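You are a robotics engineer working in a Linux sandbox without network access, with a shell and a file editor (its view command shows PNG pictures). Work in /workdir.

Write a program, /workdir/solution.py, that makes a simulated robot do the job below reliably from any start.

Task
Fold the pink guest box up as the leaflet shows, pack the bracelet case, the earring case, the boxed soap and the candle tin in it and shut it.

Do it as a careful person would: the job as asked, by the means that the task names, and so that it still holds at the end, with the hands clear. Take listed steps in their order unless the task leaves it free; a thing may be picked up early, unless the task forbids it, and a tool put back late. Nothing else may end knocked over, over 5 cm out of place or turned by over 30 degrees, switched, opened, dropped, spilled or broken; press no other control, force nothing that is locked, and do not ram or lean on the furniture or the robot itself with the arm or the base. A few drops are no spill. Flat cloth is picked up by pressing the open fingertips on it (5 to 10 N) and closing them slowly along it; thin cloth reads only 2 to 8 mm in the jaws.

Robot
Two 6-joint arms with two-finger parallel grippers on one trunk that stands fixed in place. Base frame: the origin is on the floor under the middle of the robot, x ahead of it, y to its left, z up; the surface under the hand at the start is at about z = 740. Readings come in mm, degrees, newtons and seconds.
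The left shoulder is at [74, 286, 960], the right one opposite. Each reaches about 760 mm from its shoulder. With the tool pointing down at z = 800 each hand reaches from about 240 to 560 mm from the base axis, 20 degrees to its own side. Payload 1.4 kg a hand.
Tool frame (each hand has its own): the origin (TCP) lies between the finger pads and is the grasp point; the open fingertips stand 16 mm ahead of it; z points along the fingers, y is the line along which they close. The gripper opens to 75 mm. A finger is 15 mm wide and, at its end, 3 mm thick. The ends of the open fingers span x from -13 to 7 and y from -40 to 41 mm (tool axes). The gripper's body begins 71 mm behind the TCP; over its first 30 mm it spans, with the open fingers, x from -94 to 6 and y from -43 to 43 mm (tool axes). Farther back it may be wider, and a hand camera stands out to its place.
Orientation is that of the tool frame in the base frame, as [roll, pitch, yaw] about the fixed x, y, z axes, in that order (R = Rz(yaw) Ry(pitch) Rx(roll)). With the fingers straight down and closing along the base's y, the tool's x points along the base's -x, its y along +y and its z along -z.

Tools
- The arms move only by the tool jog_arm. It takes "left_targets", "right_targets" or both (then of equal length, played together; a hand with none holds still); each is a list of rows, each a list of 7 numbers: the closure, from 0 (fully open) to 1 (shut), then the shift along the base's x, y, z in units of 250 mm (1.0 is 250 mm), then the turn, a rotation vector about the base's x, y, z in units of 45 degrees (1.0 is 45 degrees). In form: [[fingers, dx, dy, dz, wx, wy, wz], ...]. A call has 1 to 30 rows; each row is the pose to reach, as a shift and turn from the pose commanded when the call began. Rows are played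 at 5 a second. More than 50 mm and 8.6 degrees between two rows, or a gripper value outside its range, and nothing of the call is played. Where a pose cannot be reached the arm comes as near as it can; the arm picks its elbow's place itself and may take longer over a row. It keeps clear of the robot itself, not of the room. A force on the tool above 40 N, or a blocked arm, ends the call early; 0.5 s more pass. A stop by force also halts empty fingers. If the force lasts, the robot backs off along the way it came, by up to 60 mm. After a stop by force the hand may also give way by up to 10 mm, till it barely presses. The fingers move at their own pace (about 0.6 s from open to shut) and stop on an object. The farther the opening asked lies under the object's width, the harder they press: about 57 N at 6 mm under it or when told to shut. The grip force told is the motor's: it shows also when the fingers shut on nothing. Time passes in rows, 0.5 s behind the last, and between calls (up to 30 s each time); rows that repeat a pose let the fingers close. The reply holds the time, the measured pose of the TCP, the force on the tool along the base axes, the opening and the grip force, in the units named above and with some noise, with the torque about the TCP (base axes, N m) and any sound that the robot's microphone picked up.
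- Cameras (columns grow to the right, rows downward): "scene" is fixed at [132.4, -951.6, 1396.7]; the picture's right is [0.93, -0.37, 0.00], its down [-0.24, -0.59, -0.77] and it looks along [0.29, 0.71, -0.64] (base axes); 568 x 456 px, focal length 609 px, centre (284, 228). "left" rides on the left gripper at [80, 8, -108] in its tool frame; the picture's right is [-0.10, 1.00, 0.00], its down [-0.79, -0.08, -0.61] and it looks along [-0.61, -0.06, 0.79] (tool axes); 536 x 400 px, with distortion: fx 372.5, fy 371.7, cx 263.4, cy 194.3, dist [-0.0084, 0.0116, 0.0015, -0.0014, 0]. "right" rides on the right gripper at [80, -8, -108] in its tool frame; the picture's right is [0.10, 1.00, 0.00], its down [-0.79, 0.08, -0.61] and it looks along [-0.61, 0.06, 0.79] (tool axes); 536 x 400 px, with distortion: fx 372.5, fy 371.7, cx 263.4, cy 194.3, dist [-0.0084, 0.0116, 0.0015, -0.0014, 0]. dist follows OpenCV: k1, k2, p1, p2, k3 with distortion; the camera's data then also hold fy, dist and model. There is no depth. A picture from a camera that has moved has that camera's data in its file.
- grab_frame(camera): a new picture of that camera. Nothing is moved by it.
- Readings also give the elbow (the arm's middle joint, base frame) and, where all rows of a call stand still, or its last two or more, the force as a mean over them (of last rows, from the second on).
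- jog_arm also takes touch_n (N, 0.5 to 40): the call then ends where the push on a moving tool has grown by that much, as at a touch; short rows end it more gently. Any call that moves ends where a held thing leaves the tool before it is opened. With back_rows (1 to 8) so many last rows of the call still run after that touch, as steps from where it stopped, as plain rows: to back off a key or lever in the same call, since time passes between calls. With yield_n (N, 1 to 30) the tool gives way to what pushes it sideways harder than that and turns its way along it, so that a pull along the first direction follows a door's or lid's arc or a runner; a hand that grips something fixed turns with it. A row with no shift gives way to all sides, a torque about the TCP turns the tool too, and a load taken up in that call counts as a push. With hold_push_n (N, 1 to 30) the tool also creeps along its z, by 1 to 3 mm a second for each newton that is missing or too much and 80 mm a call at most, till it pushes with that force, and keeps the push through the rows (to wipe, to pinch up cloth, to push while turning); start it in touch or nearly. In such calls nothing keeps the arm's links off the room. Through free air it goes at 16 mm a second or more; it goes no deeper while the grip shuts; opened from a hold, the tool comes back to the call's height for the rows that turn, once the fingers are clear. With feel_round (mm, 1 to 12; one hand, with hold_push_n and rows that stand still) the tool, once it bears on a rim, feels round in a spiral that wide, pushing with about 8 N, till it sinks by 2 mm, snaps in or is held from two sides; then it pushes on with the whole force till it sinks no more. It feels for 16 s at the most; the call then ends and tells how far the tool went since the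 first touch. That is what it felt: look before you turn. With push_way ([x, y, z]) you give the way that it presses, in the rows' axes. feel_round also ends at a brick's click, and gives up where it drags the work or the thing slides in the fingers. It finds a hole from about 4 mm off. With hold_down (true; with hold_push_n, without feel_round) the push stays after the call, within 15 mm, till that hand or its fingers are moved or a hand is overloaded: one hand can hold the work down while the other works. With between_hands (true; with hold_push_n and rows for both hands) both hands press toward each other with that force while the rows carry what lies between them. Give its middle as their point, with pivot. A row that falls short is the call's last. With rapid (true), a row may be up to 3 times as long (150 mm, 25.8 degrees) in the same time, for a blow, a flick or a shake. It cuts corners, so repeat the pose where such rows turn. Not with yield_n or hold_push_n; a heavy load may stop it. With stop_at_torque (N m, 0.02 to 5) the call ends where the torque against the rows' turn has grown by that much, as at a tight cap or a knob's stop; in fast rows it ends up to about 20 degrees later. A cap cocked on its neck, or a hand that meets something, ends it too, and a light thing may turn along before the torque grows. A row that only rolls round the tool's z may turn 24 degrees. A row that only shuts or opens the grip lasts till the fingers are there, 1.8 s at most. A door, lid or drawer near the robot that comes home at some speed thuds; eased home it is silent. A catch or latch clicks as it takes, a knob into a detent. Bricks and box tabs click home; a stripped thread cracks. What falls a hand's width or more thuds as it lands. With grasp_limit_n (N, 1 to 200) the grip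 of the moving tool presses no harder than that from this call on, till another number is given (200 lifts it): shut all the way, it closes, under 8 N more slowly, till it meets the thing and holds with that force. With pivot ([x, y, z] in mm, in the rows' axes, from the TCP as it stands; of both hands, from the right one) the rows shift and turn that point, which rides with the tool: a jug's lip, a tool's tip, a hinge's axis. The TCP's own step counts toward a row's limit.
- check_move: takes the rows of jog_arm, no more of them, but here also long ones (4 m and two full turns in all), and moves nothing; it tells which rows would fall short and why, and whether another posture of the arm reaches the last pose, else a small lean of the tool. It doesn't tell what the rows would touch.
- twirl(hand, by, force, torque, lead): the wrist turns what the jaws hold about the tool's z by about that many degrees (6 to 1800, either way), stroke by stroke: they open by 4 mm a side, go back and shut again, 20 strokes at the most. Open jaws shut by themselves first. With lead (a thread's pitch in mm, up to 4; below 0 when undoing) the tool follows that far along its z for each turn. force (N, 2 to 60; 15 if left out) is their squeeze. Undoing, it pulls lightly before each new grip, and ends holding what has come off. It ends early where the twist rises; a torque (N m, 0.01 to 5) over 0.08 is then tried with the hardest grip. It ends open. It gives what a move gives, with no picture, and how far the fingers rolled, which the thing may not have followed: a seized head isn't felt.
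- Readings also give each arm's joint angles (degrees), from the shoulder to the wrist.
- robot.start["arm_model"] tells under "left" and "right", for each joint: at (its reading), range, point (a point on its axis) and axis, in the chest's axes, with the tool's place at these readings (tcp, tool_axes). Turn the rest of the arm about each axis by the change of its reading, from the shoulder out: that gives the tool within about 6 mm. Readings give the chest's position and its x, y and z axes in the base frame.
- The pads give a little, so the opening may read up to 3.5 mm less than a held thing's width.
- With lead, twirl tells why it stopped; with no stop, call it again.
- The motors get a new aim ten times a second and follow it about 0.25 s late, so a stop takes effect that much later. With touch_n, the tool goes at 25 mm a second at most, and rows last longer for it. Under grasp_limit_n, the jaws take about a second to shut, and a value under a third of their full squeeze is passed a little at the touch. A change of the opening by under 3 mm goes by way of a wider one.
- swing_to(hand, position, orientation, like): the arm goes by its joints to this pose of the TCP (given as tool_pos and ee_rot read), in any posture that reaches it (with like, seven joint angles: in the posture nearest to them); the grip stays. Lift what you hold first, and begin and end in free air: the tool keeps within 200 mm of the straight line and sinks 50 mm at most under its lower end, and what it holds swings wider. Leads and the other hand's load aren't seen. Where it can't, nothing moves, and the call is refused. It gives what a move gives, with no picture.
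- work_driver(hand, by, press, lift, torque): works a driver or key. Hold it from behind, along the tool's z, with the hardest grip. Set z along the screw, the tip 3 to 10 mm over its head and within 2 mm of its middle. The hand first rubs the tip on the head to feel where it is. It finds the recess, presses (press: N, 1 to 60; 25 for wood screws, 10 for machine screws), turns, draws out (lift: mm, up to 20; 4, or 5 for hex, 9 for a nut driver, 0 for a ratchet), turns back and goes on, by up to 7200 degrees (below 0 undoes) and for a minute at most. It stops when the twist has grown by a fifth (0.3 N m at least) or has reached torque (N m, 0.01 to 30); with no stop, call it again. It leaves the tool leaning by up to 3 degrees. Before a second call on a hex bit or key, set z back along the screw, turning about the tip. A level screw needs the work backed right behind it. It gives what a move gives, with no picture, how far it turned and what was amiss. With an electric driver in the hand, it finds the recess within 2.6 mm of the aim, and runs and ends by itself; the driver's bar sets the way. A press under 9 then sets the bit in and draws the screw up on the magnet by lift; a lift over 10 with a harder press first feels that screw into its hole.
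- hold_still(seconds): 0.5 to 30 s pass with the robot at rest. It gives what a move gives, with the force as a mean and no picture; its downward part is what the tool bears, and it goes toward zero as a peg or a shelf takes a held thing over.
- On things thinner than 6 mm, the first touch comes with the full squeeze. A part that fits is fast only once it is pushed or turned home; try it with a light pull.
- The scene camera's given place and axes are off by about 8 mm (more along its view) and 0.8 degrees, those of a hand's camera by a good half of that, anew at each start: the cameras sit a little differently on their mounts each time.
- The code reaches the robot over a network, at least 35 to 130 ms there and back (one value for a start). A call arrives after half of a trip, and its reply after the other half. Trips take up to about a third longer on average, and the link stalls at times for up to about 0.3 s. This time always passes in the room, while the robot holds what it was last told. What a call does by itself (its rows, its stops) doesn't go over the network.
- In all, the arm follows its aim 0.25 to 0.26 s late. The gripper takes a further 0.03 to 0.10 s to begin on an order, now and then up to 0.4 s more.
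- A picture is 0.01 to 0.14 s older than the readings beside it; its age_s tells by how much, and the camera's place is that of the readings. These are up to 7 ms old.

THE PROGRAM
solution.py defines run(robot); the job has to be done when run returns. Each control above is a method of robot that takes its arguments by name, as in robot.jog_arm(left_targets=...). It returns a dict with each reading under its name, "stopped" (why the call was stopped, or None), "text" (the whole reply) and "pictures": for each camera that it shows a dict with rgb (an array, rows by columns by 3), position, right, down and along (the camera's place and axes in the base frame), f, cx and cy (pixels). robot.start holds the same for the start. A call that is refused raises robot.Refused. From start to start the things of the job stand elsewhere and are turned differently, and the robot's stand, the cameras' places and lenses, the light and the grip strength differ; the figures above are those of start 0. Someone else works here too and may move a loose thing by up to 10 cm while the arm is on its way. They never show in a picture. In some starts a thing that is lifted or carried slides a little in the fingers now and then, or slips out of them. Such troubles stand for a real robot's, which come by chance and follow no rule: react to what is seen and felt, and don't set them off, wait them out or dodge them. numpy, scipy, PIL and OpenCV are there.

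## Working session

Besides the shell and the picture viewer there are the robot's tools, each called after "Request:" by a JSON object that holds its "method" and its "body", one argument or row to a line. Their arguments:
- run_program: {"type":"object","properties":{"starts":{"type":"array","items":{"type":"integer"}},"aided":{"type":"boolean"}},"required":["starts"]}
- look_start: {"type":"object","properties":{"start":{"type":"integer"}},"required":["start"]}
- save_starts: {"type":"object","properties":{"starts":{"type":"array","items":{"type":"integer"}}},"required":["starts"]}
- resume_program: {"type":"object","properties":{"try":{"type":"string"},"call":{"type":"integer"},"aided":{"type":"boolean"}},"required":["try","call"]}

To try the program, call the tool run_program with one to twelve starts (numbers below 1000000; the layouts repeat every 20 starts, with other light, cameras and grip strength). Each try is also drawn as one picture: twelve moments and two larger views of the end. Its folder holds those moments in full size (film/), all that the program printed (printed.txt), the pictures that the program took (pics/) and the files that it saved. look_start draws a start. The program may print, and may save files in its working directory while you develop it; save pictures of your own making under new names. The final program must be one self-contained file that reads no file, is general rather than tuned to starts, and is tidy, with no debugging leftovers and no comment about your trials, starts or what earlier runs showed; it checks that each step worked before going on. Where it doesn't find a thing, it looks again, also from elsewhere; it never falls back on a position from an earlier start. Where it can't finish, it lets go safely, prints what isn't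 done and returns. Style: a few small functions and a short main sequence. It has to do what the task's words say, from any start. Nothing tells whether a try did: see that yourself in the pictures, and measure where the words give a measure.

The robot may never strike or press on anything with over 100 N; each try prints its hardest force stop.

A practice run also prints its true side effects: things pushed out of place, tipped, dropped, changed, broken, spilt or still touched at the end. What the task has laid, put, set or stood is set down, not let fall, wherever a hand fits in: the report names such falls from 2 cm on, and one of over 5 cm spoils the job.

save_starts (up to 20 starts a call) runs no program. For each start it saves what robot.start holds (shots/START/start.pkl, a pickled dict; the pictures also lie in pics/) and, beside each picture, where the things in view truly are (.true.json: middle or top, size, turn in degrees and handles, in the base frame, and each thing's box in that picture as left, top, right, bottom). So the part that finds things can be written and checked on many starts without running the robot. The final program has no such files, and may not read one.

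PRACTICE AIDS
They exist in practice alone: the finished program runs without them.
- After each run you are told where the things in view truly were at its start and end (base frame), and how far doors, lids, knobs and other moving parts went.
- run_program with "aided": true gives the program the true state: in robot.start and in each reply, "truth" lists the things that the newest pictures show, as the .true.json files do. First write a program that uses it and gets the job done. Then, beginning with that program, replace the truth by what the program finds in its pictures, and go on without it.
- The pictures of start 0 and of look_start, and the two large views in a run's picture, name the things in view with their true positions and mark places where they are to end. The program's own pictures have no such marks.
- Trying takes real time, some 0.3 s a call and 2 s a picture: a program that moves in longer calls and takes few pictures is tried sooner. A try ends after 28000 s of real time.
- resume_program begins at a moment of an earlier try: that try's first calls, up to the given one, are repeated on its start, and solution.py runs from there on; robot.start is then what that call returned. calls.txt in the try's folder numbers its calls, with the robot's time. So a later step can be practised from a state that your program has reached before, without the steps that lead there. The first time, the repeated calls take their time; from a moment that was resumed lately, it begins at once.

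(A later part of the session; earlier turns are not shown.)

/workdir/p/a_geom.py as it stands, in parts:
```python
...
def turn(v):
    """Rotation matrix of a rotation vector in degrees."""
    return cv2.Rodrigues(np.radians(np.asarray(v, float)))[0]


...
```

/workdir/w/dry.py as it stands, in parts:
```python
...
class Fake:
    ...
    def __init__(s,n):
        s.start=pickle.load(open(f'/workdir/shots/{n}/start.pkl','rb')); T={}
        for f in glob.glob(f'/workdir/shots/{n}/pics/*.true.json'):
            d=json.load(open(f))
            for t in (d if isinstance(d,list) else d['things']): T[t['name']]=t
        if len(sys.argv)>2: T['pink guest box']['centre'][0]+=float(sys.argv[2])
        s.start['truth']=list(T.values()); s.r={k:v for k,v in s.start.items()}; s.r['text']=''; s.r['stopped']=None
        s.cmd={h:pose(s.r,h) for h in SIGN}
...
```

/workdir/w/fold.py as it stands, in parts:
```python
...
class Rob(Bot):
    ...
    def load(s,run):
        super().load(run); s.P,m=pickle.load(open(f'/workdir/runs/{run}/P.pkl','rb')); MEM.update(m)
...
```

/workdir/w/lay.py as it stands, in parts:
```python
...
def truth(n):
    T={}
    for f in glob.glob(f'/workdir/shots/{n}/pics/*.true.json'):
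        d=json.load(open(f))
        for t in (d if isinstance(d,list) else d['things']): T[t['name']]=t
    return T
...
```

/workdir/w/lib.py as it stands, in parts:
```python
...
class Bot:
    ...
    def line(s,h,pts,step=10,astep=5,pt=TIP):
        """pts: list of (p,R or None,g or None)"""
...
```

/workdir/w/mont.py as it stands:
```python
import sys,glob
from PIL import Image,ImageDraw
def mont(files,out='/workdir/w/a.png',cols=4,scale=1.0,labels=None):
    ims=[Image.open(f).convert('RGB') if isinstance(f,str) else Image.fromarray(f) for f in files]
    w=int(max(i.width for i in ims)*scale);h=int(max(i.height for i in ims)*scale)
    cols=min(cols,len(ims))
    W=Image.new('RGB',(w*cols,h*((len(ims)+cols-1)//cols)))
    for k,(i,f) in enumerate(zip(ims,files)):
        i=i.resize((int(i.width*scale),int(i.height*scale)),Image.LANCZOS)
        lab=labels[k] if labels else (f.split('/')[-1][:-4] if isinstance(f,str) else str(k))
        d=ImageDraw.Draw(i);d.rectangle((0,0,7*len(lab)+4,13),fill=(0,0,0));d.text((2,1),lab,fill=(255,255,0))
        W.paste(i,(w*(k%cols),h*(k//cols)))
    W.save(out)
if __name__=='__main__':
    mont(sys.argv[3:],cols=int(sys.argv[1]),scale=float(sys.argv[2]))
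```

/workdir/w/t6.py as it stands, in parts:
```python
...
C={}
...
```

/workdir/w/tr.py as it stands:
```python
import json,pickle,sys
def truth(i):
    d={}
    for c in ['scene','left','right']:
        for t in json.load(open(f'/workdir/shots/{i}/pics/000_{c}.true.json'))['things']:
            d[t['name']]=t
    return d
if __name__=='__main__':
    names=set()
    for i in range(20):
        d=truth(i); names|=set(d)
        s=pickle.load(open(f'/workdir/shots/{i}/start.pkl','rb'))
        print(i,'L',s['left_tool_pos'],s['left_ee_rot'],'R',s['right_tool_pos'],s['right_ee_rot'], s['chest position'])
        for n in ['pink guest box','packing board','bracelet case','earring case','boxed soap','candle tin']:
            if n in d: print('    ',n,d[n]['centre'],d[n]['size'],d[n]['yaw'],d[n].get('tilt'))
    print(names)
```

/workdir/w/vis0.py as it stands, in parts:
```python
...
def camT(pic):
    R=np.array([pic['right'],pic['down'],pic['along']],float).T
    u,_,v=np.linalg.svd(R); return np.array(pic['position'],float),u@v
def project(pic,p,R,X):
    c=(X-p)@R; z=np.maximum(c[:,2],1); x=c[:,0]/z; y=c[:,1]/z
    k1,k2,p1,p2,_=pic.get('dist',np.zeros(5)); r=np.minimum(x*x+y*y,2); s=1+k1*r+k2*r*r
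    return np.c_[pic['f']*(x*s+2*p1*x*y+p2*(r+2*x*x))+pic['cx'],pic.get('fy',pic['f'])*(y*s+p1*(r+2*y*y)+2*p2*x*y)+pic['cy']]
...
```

View /workdir/w/a.png

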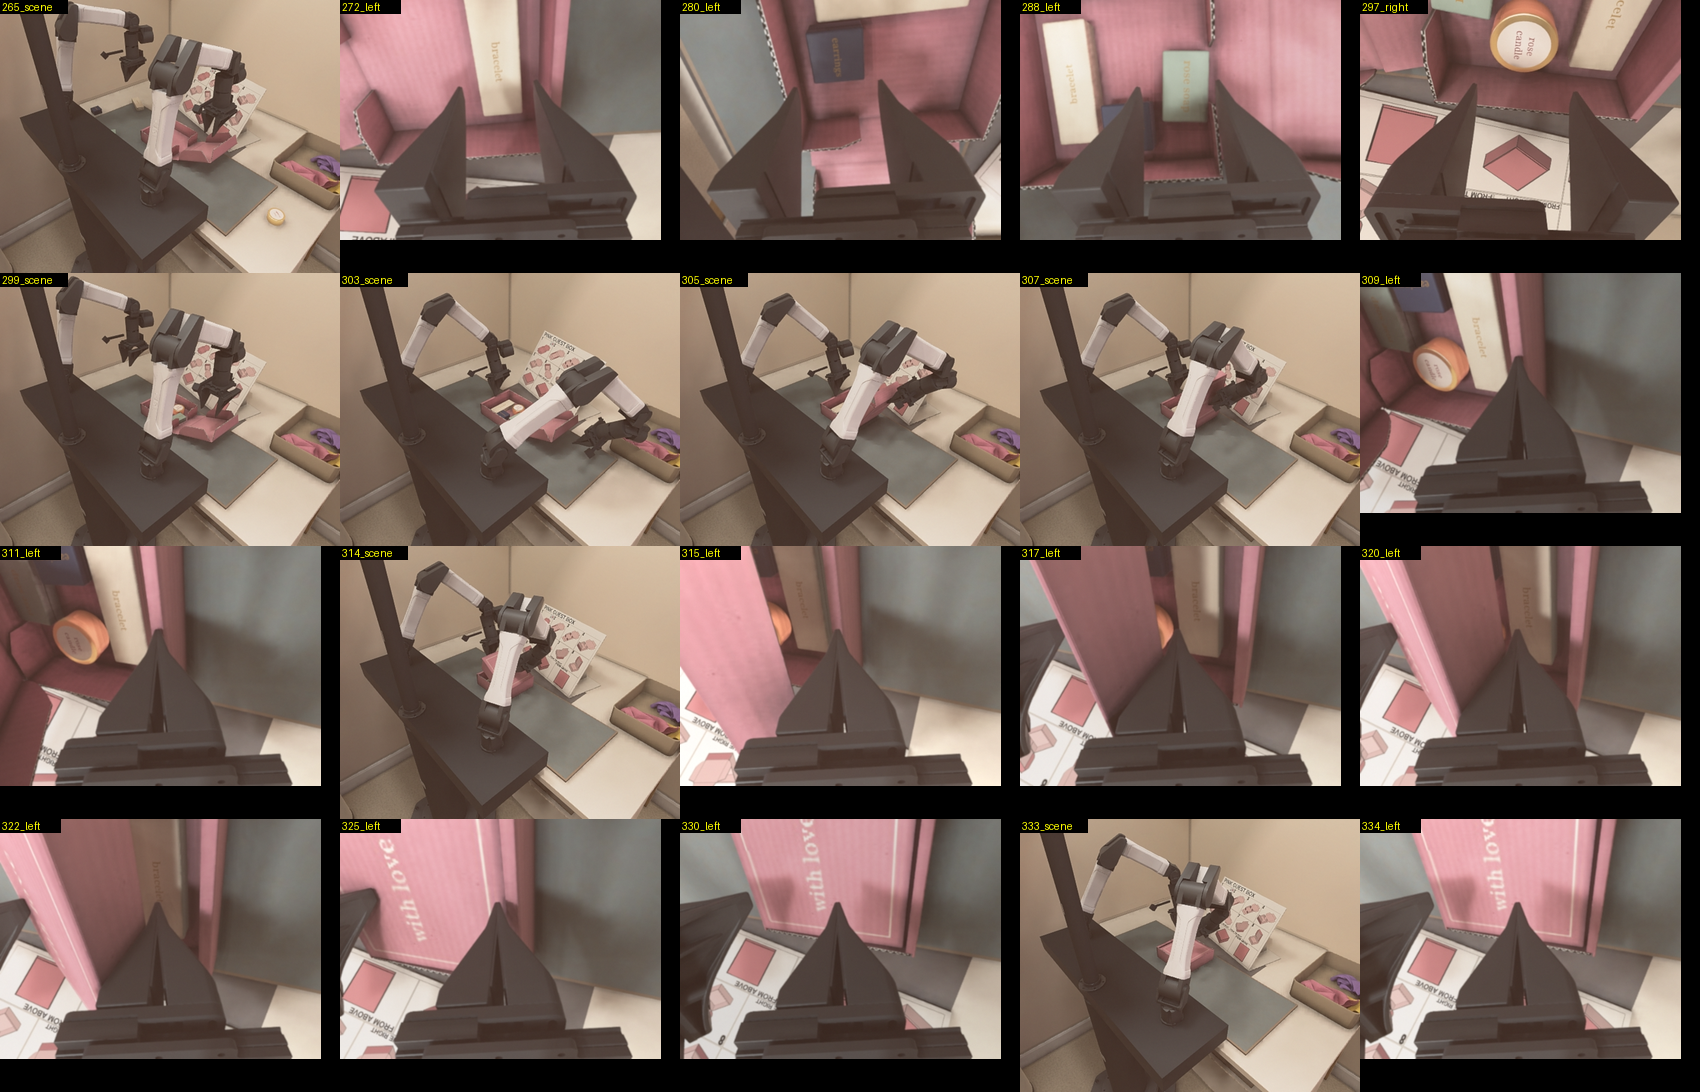

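```bash
cd /workdir; grep -l "C.pkl" w/*.py; grep -l "SEG\|segs" w/*.py; wc -l w/t*.py; cat w/t12.py w/t13.py | head -90; cat w/lib0.py | head -60
```

```text
w/dev.py
w/t12.py
w/t6.py
w/t2.py
w/t3.py
w/t4.py
w/t5.py
w/t6.py
w/vis0.py
   11 w/t1.py
   20 w/t10.py
   54 w/t11.py
   13 w/t12.py
   13 w/t13.py
   48 w/t2.py
   43 w/t3.py
   34 w/t4.py
   16 w/t5.py
   29 w/t6.py
   20 w/t7.py
   53 w/t8.py
   21 w/t9.py
   16 w/tr.py
  391 total
import sys; sys.path.insert(0,'w')
from lib import *
C=pickle.load(open('w/C.pkl','rb'))
L=pickle.load(open('runs/003_start17/log.pkl','rb'))
out=[]
for i in (6,8,4,14):
    l=L[i]; h=l['cam']; c=C['003_start17',h]; q=c.qpic(l['pic'],joints(l['state'],h)); p,R=c.camera(q)
    im=cv2.resize(l['pic']['rgb'][...,::-1],None,fx=1.5,fy=1.5,interpolation=cv2.INTER_CUBIC)
    for x,z,col in ((155,-3,(0,255,0)),(175,-12,(255,0,0)),(175,0,(0,0,255))):
        X=np.array([[x,y,z] for y in np.arange(-300,260,20)],float); ok=((X-p)@R)[:,2]>50
        for u in project(l['pic'],p,R,X[ok])*1.5+.25: cv2.circle(im,(int(u[0]),int(u[1])),1,col,-1)
    out.append(im)
cv2.imwrite('w/a.png',np.vstack([np.hstack(out[:2]),np.hstack(out[2:])]))
import sys; sys.path.insert(0,'w')
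exec(open('p/a_geom.py').read()+open('p/b_arm.py').read())
import kin,cal,time
rng=np.random.default_rng(0)
for h in ('left','right'):
    a=Arm(h)
    for i in range(3):
        q=vec(30,40,80,50,90,20)+rng.uniform(-30,30,6); p,R=a.pose(q); p2,R2=kin.fk(h,q)
        print(abs(p-p2).max(),abs(a.angles(p,R)[0]-q).max().round(4),(a.weight(q)-cal.grav(h,q)).round(3))
t=time.time()
for i in range(100): a.survey([Aim(p,R,force=-Z*10)])
print((time.time()-t)*10,'ms')
import lib; print(abs(down(30,20,70)-lib.lean(70,20,30)).max())
import numpy as np, pickle, time
from kin import *
class Bot:
    def __init__(s,robot):
        s.r=robot; s.last=robot.start; s.cmd={}; s.g={}; s.log=[]
        if 'left_tool_pos' not in s.last: s.last=robot.hold_still(seconds=0.5)
        for h in SIGN:
            s.cmd[h]=pose(s.last,h); s.g[h]=1-min(75,s.last[h+'_width'])/75
    def q(s,h): return joints(s.last,h)
    def play(s,rows,**kw):
        n=max(len(v) for v in rows.values())
        for h in rows: rows[h]=rows[h]+[rows[h][-1]]*(n-len(rows[h]))
        for i in range(0,n,30):
            a={}
            for h,v in rows.items():
                p0,R0=s.cmd[h]
                a[h+'_targets']=[[float(g),*((p-p0)/250).tolist(),*(rv(R@R0.T)/(np.pi/4)).tolist()] for p,R,g in v[i:i+30]]
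            s.last=s.r.jog_arm(**a,**kw)
            for h,v in rows.items():
                p,R,g=v[i:i+30][-1]; s.cmd[h]=(p,R); s.g[h]=g
            if s.last['stopped']:
                print('STOP',s.last['stopped'])
                for h in rows: s.cmd[h]=pose(s.last,h)
                break
        return s.last
    def jrows(s,h,p,R,g=None,step=30,astep=7):
        g=s.g[h] if g is None else g
        q0,e=ik(h,*s.cmd[h],s.q(h)); q1,e=ik(h,np.array(p,float),R,q0)
        if e>0.5:
            q1,e=ik(h,np.array(p,float),R)
        assert e<0.5,(h,p,q1,e)
        n=2
        while True:
            P=[fk(h,q0+(q1-q0)*t) for t in np.linspace(0,1,n)]
            if all(np.linalg.norm(a[0]-b[0])<step and np.degrees(np.linalg.norm(rv(a[1]@b[1].T)))<astep for a,b in zip(P,P[1:])): break
            n+=1
        return [(a,b,g) for a,b in P[1:]]
    def pic(s,cam,tag=None):
        r=s.r.grab_frame(camera=cam); p=r['pictures'][cam]
        s.log.append(dict(cam=cam,pic=p,state={k:v for k,v in s.last.items() if k!='pictures'},truth=r.get('truth'),cmd=dict(s.cmd),tag=tag))
        return p
    def save(s): pickle.dump(s.log,open('log.pkl','wb'))
```

```bash
cd /workdir; cat w/t6.py; sed -n 1,14p w/t3.py; cat w/geo.py | head -30; cat runs/043_start17/pics/272_left.json | head -c 900; echo; python3 - <<'E'
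import pickle,numpy as np
np.set_printoptions(precision=2,suppress=True,linewidth=160)
import sys; sys.path.insert(0,'w')
import cal
for k,c in pickle.load(open('w/C.pkl','rb')).items(): print(k,c.x)
L=pickle.load(open('runs/003_start17/log.pkl','rb')); print({k:(v if k!='rgb' else v.shape) for k,v in L[0]['pic'].items()})
s=pickle.load(open('shots/3/start.pkl','rb')); print([k for k in s], {k:(v if k!='rgb' else v.shape) for k,v in s['pictures']['scene'].items()})
E
```

```text
import sys; sys.path.insert(0,'w')
from cal import *; import pickle; from mont import mont
D,segs=pickle.load(open('w/D.pkl','rb'))
C={}
for run in ['003_start17','003_start6']:
  for h in ['right','left']:
    E=[e for e in D if e['run']==run and e['cam']==h]; c=Cal(h,E[0]['c'],E[0]['B']); prev=None
    for e in E:
        q=c.qpic(e['pic'],joints(e['state'],h)); c.add(q,0 if prev is None else np.tanh((q-prev)/2),e['p'],e['R'],e['H']); prev=q
    r=c.fit(); C[run,h]=c
    print(run,h,np.median(r).round(2),r.max().round(2),'\n',c.x,'\n',np.sqrt(np.diag(c.cov))[12:15], np.mean([c.qpic(e['pic'],joints(e['state'],h))-joints(e['state'],h) for e in E],0))
pickle.dump(C,open('w/C.pkl','wb'))
L=pickle.load(open('runs/004_start17/log.pkl','rb')); cl,cr=C['003_start17','left'],C['003_start17','right']
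ims=[]
S=6
for k,plane in [(0,'xz'),(6,'xz'),(3,'yz'),(9,'yz'),(5,'yz2'),(11,'yz2')]:
    e=L[k]; cp,cR=cl.camera(cl.qpic(e['pic'],joints(e['state'],'left'))); tp,tR=cr.tool(ik('right',*pose(e['state'],'right'),joints(e['state'],'right'))[0])
    cpos=tR.T@(cp-tp); print(k,cpos)
    u,v=np.meshgrid(np.arange(0,120*S)/S,np.arange(0,110*S)/S-85)
    if plane=='xz': X=np.stack([u-100,0*u+(37.5 if k==0 else 0),v],-1)
    else: X=np.stack([0*u+(4 if plane=='yz2' else -4),u-60,v],-1)
    uv=project(e['pic'],cp,cR,X.reshape(-1,3)@tR.T+tp).reshape(*u.shape,2).astype(np.float32)
    im=cv2.remap(e['pic']['rgb'],uv[...,0],uv[...,1],cv2.INTER_CUBIC)
    for a in range(0,120,10):
        cv2.line(im,(a*S,0),(a*S,2000),(0,160,255),1); cv2.putText(im,str(a-(100 if plane=='xz' else 60)),(a*S,650),0,.45,(0,0,255))
    for z in range(-80,25,10):
        cv2.line(im,(0,(z+85)*S),(2000,(z+85)*S),(0,160,255),1); cv2.putText(im,str(z),(0,(z+85)*S),0,.45,(0,255,0))
    ims.append(im)
mont(ims,cols=3,scale=0.9)
import sys; sys.path.insert(0,'w')
from vis0 import *; import pickle
from scipy.optimize import least_squares
D,segs=pickle.load(open('w/D.pkl','rb'))
def grav(h,q):
    p,R,A,P=fk(h,q,True)
    pts=[(P[1]+P[2])/2,(P[2]+P[3])/2,P[3],P[4],p+R@[-44,0,-100]]; ms=[1.3,1.0,.4,.4,0.8]; first=[1,2,3,4,5]
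    t=np.zeros(6)
    for x,m,k in zip(pts,ms,first):
        for j in range(k+1): t[j]+=A[j]@np.cross(x-P[j],[0,0,-9.81*m])/1000
    return t
def cam(e,x,mode):
    h=e['cam']; q=e['qj']
    dq=x[:6].copy()
import sys; sys.path.insert(0,'w')
from tr import truth
import numpy as np, collections
acc=collections.defaultdict(lambda: collections.defaultdict(list))
for i in range(20):
    d=truth(i)
    b=d['pink guest box']; c=np.array(b['centre'])
    # yaw by pivots
    if 'pink guest box lid' not in d or 'pink guest box front wall' not in d: continue
    v=np.array(d['pink guest box front wall']['pivot'])-np.array(d['pink guest box lid']['pivot'])
    a=np.arctan2(v[1],v[0])-np.pi/2
    R=np.array([[np.cos(a),-np.sin(a),0],[np.sin(a),np.cos(a),0],[0,0,1]])
    for n,t in d.items():
        if n.startswith('pink') or n.startswith('packing'):
            for k in ['centre','pivot','top']:
                if k in t: acc[n][k].append(R.T@(np.array(t[k])-c))
            if 'handles' in t: acc[n]['handle'].append(R.T@(np.array(t['handles'][0])-c))
            if 'axis' in t: acc[n]['axis'].append(R.T@np.array(t['axis']))
            if 'shut_open' in t: acc[n]['so'].append(np.array(t['shut_open']))
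            if 'now' in t: acc[n]['now'].append(np.array([t['now']]))
for n in sorted(acc):
    print(n, {k:np.round(np.mean(v,0),1).tolist() for k,v in acc[n].items()}, len(acc[n].get('centre',[])))
{"position": [300.9, 24.8, 952.0], "right": [0.0509, 0.9987, -0.0033], "down": [0.7892, -0.0382, 0.6129], "along": [0.612, -0.0338, -0.7902], "f": 372.5, "cx": 263.4, "cy": 194.3, "fy": 371.7, "dist": [-0.0084, 0.0116, 0.0015, -0.0014, 0], "model": "radial", "age_s": 0.074}
('003_start17', 'right') [10.16  2.41 -1.64 -0.54 -0.63  0.16 -0.11  0.1   0.25  1.9   1.11 -0.36 -2.48 -4.89 -1.2  -0.35 -0.12  0.08  0.    0.02  0.01  0.49  0.58  0.  ]
('003_start17', 'left') [ 6.3   1.56  0.94  0.03 -0.91 -0.09 -0.16  0.33 -0.33  1.02 -0.45 -0.73 -2.9  -1.02 -6.77 -0.18 -0.05  0.03  0.    0.03  0.05  0.55  0.67  0.  ]
('003_start6', 'right') [ 1.64  0.57  1.21 -0.32 -1.01 -0.05 -0.03  0.67 -0.93  0.5  -0.29 -3.18  1.61  3.74  5.36 -0.13 -0.26 -0.14 -0.    0.03  0.07  0.16  0.69  0.  ]
('003_start6', 'left') [ 3.29 -9.82  1.32 -0.13 -0.84 -0.67  0.31 -0.06  0.22  1.42  3.48 -2.58 -6.67  3.42 -0.88  0.4  -0.2  -0.01 -0.    0.06 -0.09  0.21  0.68  0.  ]
{'position': array([ 177.9,  -67. , 1036.2]), 'right': array([ 0.77,  0.64, -0.02]), 'down': array([ 0.44, -0.5 ,  0.75]), 'along': array([ 0.47, -0.58, -0.66]), 'f': 372.5, 'cx': 263.4, 'cy': 194.3, 'fy': 371.7, 'dist': array([-0.01,  0.01,  0.  , -0.  ,  0.  ]), 'model': 'radial', 'age_s': 0.084, 'rgb': (400, 536, 3)}
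['stopped', 'text', 't', 'left_tool_pos', 'left_ee_rot', 'left_ft_force', 'left_wrist_torque', 'left_width', 'left_finger_force', 'left_joint angles', 'left_elbow', 'right_tool_pos', 'right_ee_rot', 'right_ft_force', 'right_wrist_torque', 'right_width', 'right_finger_force', 'right_joint angles', 'right_elbow', 'chest position', 'chest axes', 'pictures', 'arm_model'] {'position': array([  26. , -134. , 1872.3]), 'right': array([-0.07, -1.  ,  0.  ]), 'down': array([-0.97,  0.06, -0.25]), 'along': array([ 0.25, -0.02, -0.97]), 'f': 409.7, 'cx': 284.0, 'cy': 228.0, 'age_s': 0.125, 'rgb': (456, 568, 3)}
```

```bash
cd /workdir; cat w/t2.py; python3 - <<'E'
import pickle,numpy as np
np.set_printoptions(precision=2,suppress=True,linewidth=160)
for n in range(20):
    s=pickle.load(open(f'shots/{n}/start.pkl','rb')); p=s['pictures']
    print(n,p['scene']['position'],round(p['scene']['f']),p['left']['f'],p['left']['rgb'].shape[:2],s['left_tool_pos'],s['right_tool_pos'],s['left_ee_rot'],s['chest position'])
E
python3 w/mont.py 5 0.66 $(for i in $(seq 0 19); do echo shots/$i/pics/000_scene.png; done)
```

```text
import sys; sys.path.insert(0,'w')
from vis0 import *; from mont import mont; import pickle
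def boxframe(truth):
    d={t['name']:t for t in truth}; c=np.array(d['pink guest box']['centre']); c[2]=752
    a=[]
    for n,y in [('lid',-144.7),('lid flap',-318),('front wall',91.6),('inner wall',151.3),('wall top',144.6)]:
        if 'pink guest box '+n in d:
            v=np.array(d['pink guest box '+n]['pivot'])-c; a.append((y,v[0]))
    a=np.array(a); return c,Rz(np.degrees(-(a[:,0]@a[:,1])/(a[:,0]@a[:,0])))
if __name__=='__main__':
  segs=[(a,b,0) for a,b in zip(HALF,HALF[1:]) if not (a==(84,146) or a==(88,147.5) and 0 or a==(88,-147.5))]
  segs+=[((87,91),(87,143),1),((87,-91),(87,-143),1),((30,85),(64,85),1),((86.5,-85),(86.5,85),2),((0,-91.6),(84,-91.6),2),((0,-144.7),(80,-144.7),2),((0,-318),(76,-318),2),((82,-152),(82,-308),2),((92,88),(136,88),2),((92,-88),(136,-88),2),((0,91.6),(26,91.6),2)]
  D=[]
  for run in ['003_start17','003_start6']:
    L=pickle.load(open(f'runs/{run}/log.pkl','rb'))
    c,B=boxframe(sum([e['truth'] for e in L],[]))
    for e in L:
        p,R=camT(e['pic']); D.append(dict(e,run=run,p0=B.T@(p-c),R0=B.T@R,ch=chans(e['pic']),c=c,B=B))
  for e in D: e['p'],e['R']=e['p0'],e['R0']
  for rnd in range(5):
    X,N,K,I=segs_to_points(segs); res=[[] for _ in segs]
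    for e in D:
        e['p'],e['R'],e['H'],(m,n,ok,sc,r)=fitpose(e['pic'],e['ch'],e['p'],e['R'],X,N,K,**({} if rnd==0 else dict(ranges=(8,5,3))))
        e['fit']=(m,ok,r); e['q']=np.median(abs(r))
        if e['q']<1:
          for i,x,rr,s_ in zip(I[ok],X[ok],r,sc[ok]):
            if s_>0.8: res[i].append((abs(x[0]),x[1],-rr/s_))
    print(rnd,np.percentile([e['q'] for e in D],[10,50,90,100]))
    new=[]
    for (a,b,k),rs in zip(segs,res):
        a=np.array(a,float);b=np.array(b,float)
        if len(rs)>15 and not (k==2 and (a[0] in(86.5,) or a[1] in(-318,91.6,-91.6))) :
            rs=np.array(rs); Ln=np.linalg.norm(b-a); d=(b-a)/Ln; n=np.array([-d[1],d[0]]); t=(rs[:,:2]-a)@d/Ln
            if abs(d).min()<1e-6 or Ln<15: o=np.median(rs[:,2]);a=a+n*o;b=b+n*o
            else:
                o1=np.median(rs[t<.5,2]);o2=np.median(rs[t>=.5,2]); a=a+n*(1.5*o1-.5*o2);b=b+n*(1.5*o2-.5*o1)
        new.append((a,b,k))
        if rnd==4: print(k,a.round(1),b.round(1),len(rs),np.median(np.array(rs)[:,2]).round(2) if len(rs) else '')
    segs=new
  ims=[]
  for e in D[::6][:12]:
    im=e['pic']['rgb'].copy()
    for u in project(e['pic'],e['p0'],e['R0'],X): cv2.circle(im,tuple(int(round(x)) for x in u),1,(0,0,255),-1)
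    for u in project(e['pic'],e['p'],e['R'],X): cv2.circle(im,tuple(int(round(x)) for x in u),1,(0,255,0),-1)
    ims.append(im)
  mont(ims,cols=4,scale=0.8)
  for e in D: e.pop('ch')
  pickle.dump((D,segs),open('w/D.pkl','wb'))
0 [ 132.4 -951.6 1396.7] 609 372.5 (400, 536) [270.9, 41.3, 1001.8] [311.9, -240.7, 961.3] [179.9, 0.3, 179.9] [0.1, 0.0, 960.0]
1 [-270.3 -936.9 1759.5] 626 372.5 (400, 536) [310.2, 126.8, 960.9] [294.8, -155.0, 1020.4] [179.8, 0.0, -180.0] [0.1, -0.1, 960.0]
2 [-1463.6 -1077.   1564.5] 626 372.5 (400, 536) [236.8, 488.9, 1020.2] [280.7, -434.3, 1000.7] [178.8, 0.0, -179.8] [0.0, -0.0, 960.0]
3 [  26.  -134.  1872.3] 410 372.5 (400, 536) [303.4, 383.8, 957.8] [266.4, -290.0, 961.2] [179.4, -0.6, -180.0] [-0.0, -0.1, 960.0]
4 [-323.5 -804.9 1242.7] 577 372.5 (400, 536) [271.0, 40.4, 962.0] [346.1, -190.2, 960.5] [-179.9, 0.4, 179.8] [-0.1, -0.1, 960.0]
5 [  48.1 -670.5 1713.5] 461 372.5 (400, 536) [269.2, 45.9, 961.8] [334.2, -210.4, 960.9] [-179.5, 0.1, 179.8] [-0.2, -0.0, 960.0]
6 [ 233.  -116.3 1820.5] 487 372.5 (400, 536) [303.5, 140.3, 1022.4] [280.1, -435.7, 999.8] [-180.0, 0.3, 179.9] [-0.0, -0.0, 960.0]
7 [  83.7 -885.4 1417.9] 626 372.5 (400, 536) [320.8, 95.2, 961.4] [311.6, -118.8, 961.0] [179.8, 0.3, 179.8] [0.0, 0.0, 959.9]
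8 [-111.7  -38.4 2183.1] 626 372.5 (400, 536) [331.6, 211.1, 960.6] [256.3, -92.4, 1008.9] [-179.5, -0.5, 179.9] [0.1, -0.1, 959.8]
9 [  31.3 -573.5 1605.7] 497 372.5 (400, 536) [244.1, 487.7, 960.1] [249.5, -105.7, 1015.4] [179.2, -0.1, -179.9] [0.1, 0.1, 960.0]
10 [ 170.4 -735.4 1459.8] 593 372.5 (400, 536) [322.6, 227.1, 989.7] [262.3, -73.8, 998.5] [-179.8, -0.1, 180.0] [-0.0, -0.1, 960.1]
11 [-408.1 -860.2 1224. ] 462 372.5 (400, 536) [266.6, 59.1, 962.4] [329.5, -217.1, 961.3] [-179.4, 0.1, 179.9] [-0.0, -0.0, 959.9]
12 [  173.  -1135.2  1537.4] 626 372.5 (400, 536) [329.8, 217.6, 960.5] [314.4, -110.6, 961.0] [179.7, -0.2, 179.9] [0.1, 0.1, 960.0]
13 [-461.3 -841.2 2287. ] 626 372.5 (400, 536) [268.3, 453.1, 1022.4] [343.9, -193.7, 960.2] [179.1, 0.1, -179.9] [0.1, -0.1, 960.1]
14 [   4. -790. 1471.] 456 372.5 (400, 536) [306.8, 129.1, 989.2] [306.9, -128.2, 960.4] [-179.6, -0.1, 179.7] [0.1, 0.0, 960.0]
15 [ 295.2 -581.7 1661.9] 430 372.5 (400, 536) [308.1, 245.5, 986.1] [271.8, -18.6, 960.3] [-179.6, -0.3, 180.0] [0.1, -0.0, 960.3]
16 [  18.9 -524.2 1672.2] 476 372.5 (400, 536) [321.7, 230.5, 960.7] [285.2, -427.2, 958.1] [179.8, 0.0, 180.0] [0.1, 0.0, 959.8]
17 [-271.4 -735.8 1479.3] 450 372.5 (400, 536) [344.5, 192.7, 960.5] [279.5, -433.7, 981.8] [-179.9, -0.2, 180.0] [0.0, 0.0, 959.9]
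18 [ 137.8 -936.7 1486.4] 471 372.5 (400, 536) [256.7, 466.2, 1012.3] [251.4, -102.4, 1022.4] [179.2, 0.1, -180.0] [-0.0, -0.0, 960.1]
19 [ 279.5 -641.9 1648.6] 428 372.5 (400, 536) [316.1, 111.8, 960.6] [301.0, -144.4, 960.8] [179.8, 0.1, -179.9] [0.1, 0.2, 959.9]
```

View /workdir/w/a.png

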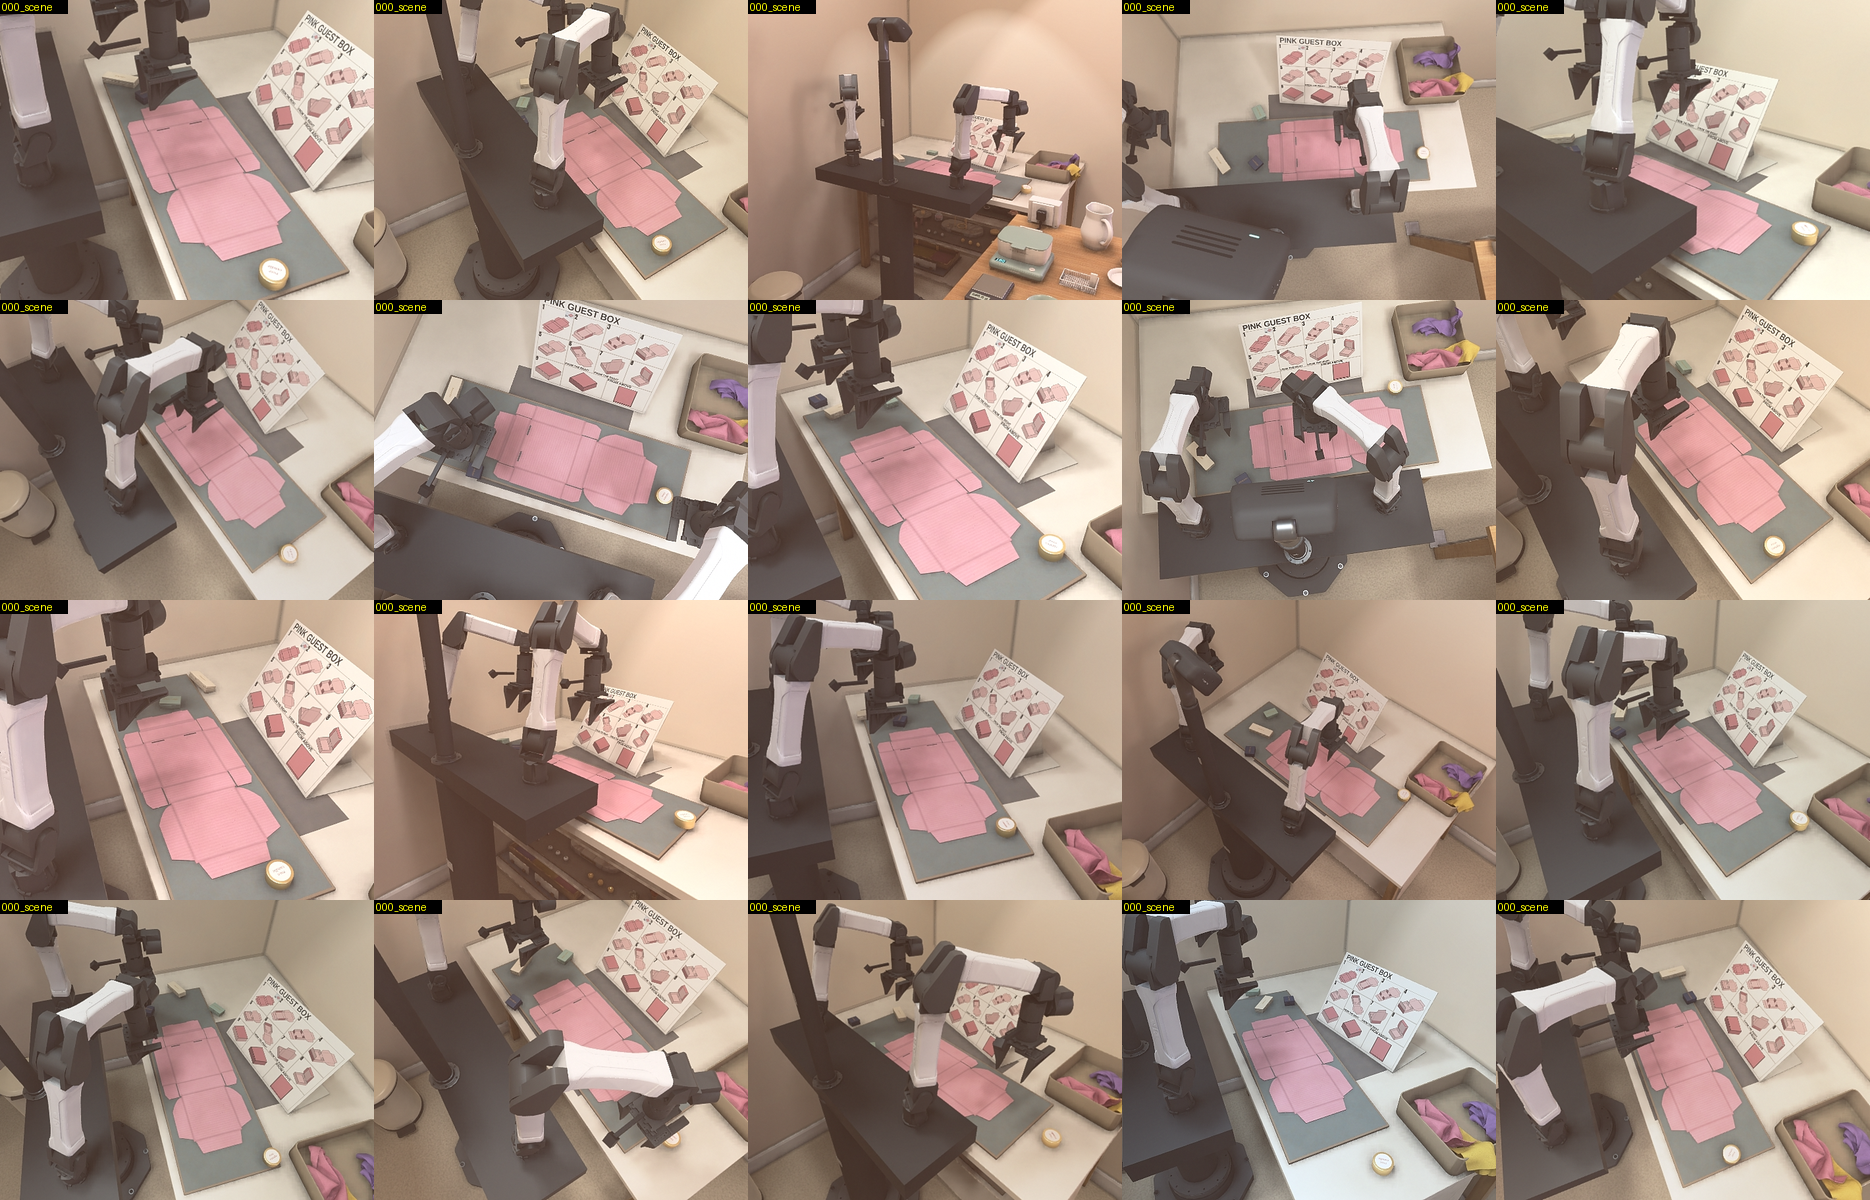

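```bash
cd /workdir; cat > /tmp/q.py <<'E'
import sys,pickle; sys.path.insert(0,'/workdir/w')
from lay import *
import vis0
out=[]
for n in range(20):
    b=truth(n)['pink guest box']; c=np.array(b['centre']); c[2]=741; R=turn(Z*(b['yaw']%360-180))
    pic=pickle.load(open(f'/workdir/shots/{n}/start.pkl','rb'))['pictures']['scene']; p,C=vis0.camT(pic)
    x,y=np.meshgrid(np.arange(400,-260,-2.6),np.arange(560,-660,-2.6),indexing='ij')
    P=np.stack([x,y,0*x],-1).reshape(-1,3)@R.T+c; uv=vis0.project(pic,p,C,P).reshape(*x.shape,2).astype('f4')
    im=cv2.remap(pic['rgb'][...,::-1],uv[...,0],uv[...,1],1)
    for xx in (200,250): cv2.line(im,(0,int((400-xx)/2.6)),(999,int((400-xx)/2.6)),(255,0,0),1)
    cv2.putText(im,f'{n} x{c[0]:.0f}',(3,15),0,.5,(0,0,255)); out.append(im)
cv2.imwrite('/workdir/w/a.png',np.vstack([np.hstack(out[i:i+4]) for i in range(0,20,4)]))
E
python3 /tmp/q.py
```

```text
(no output)
```

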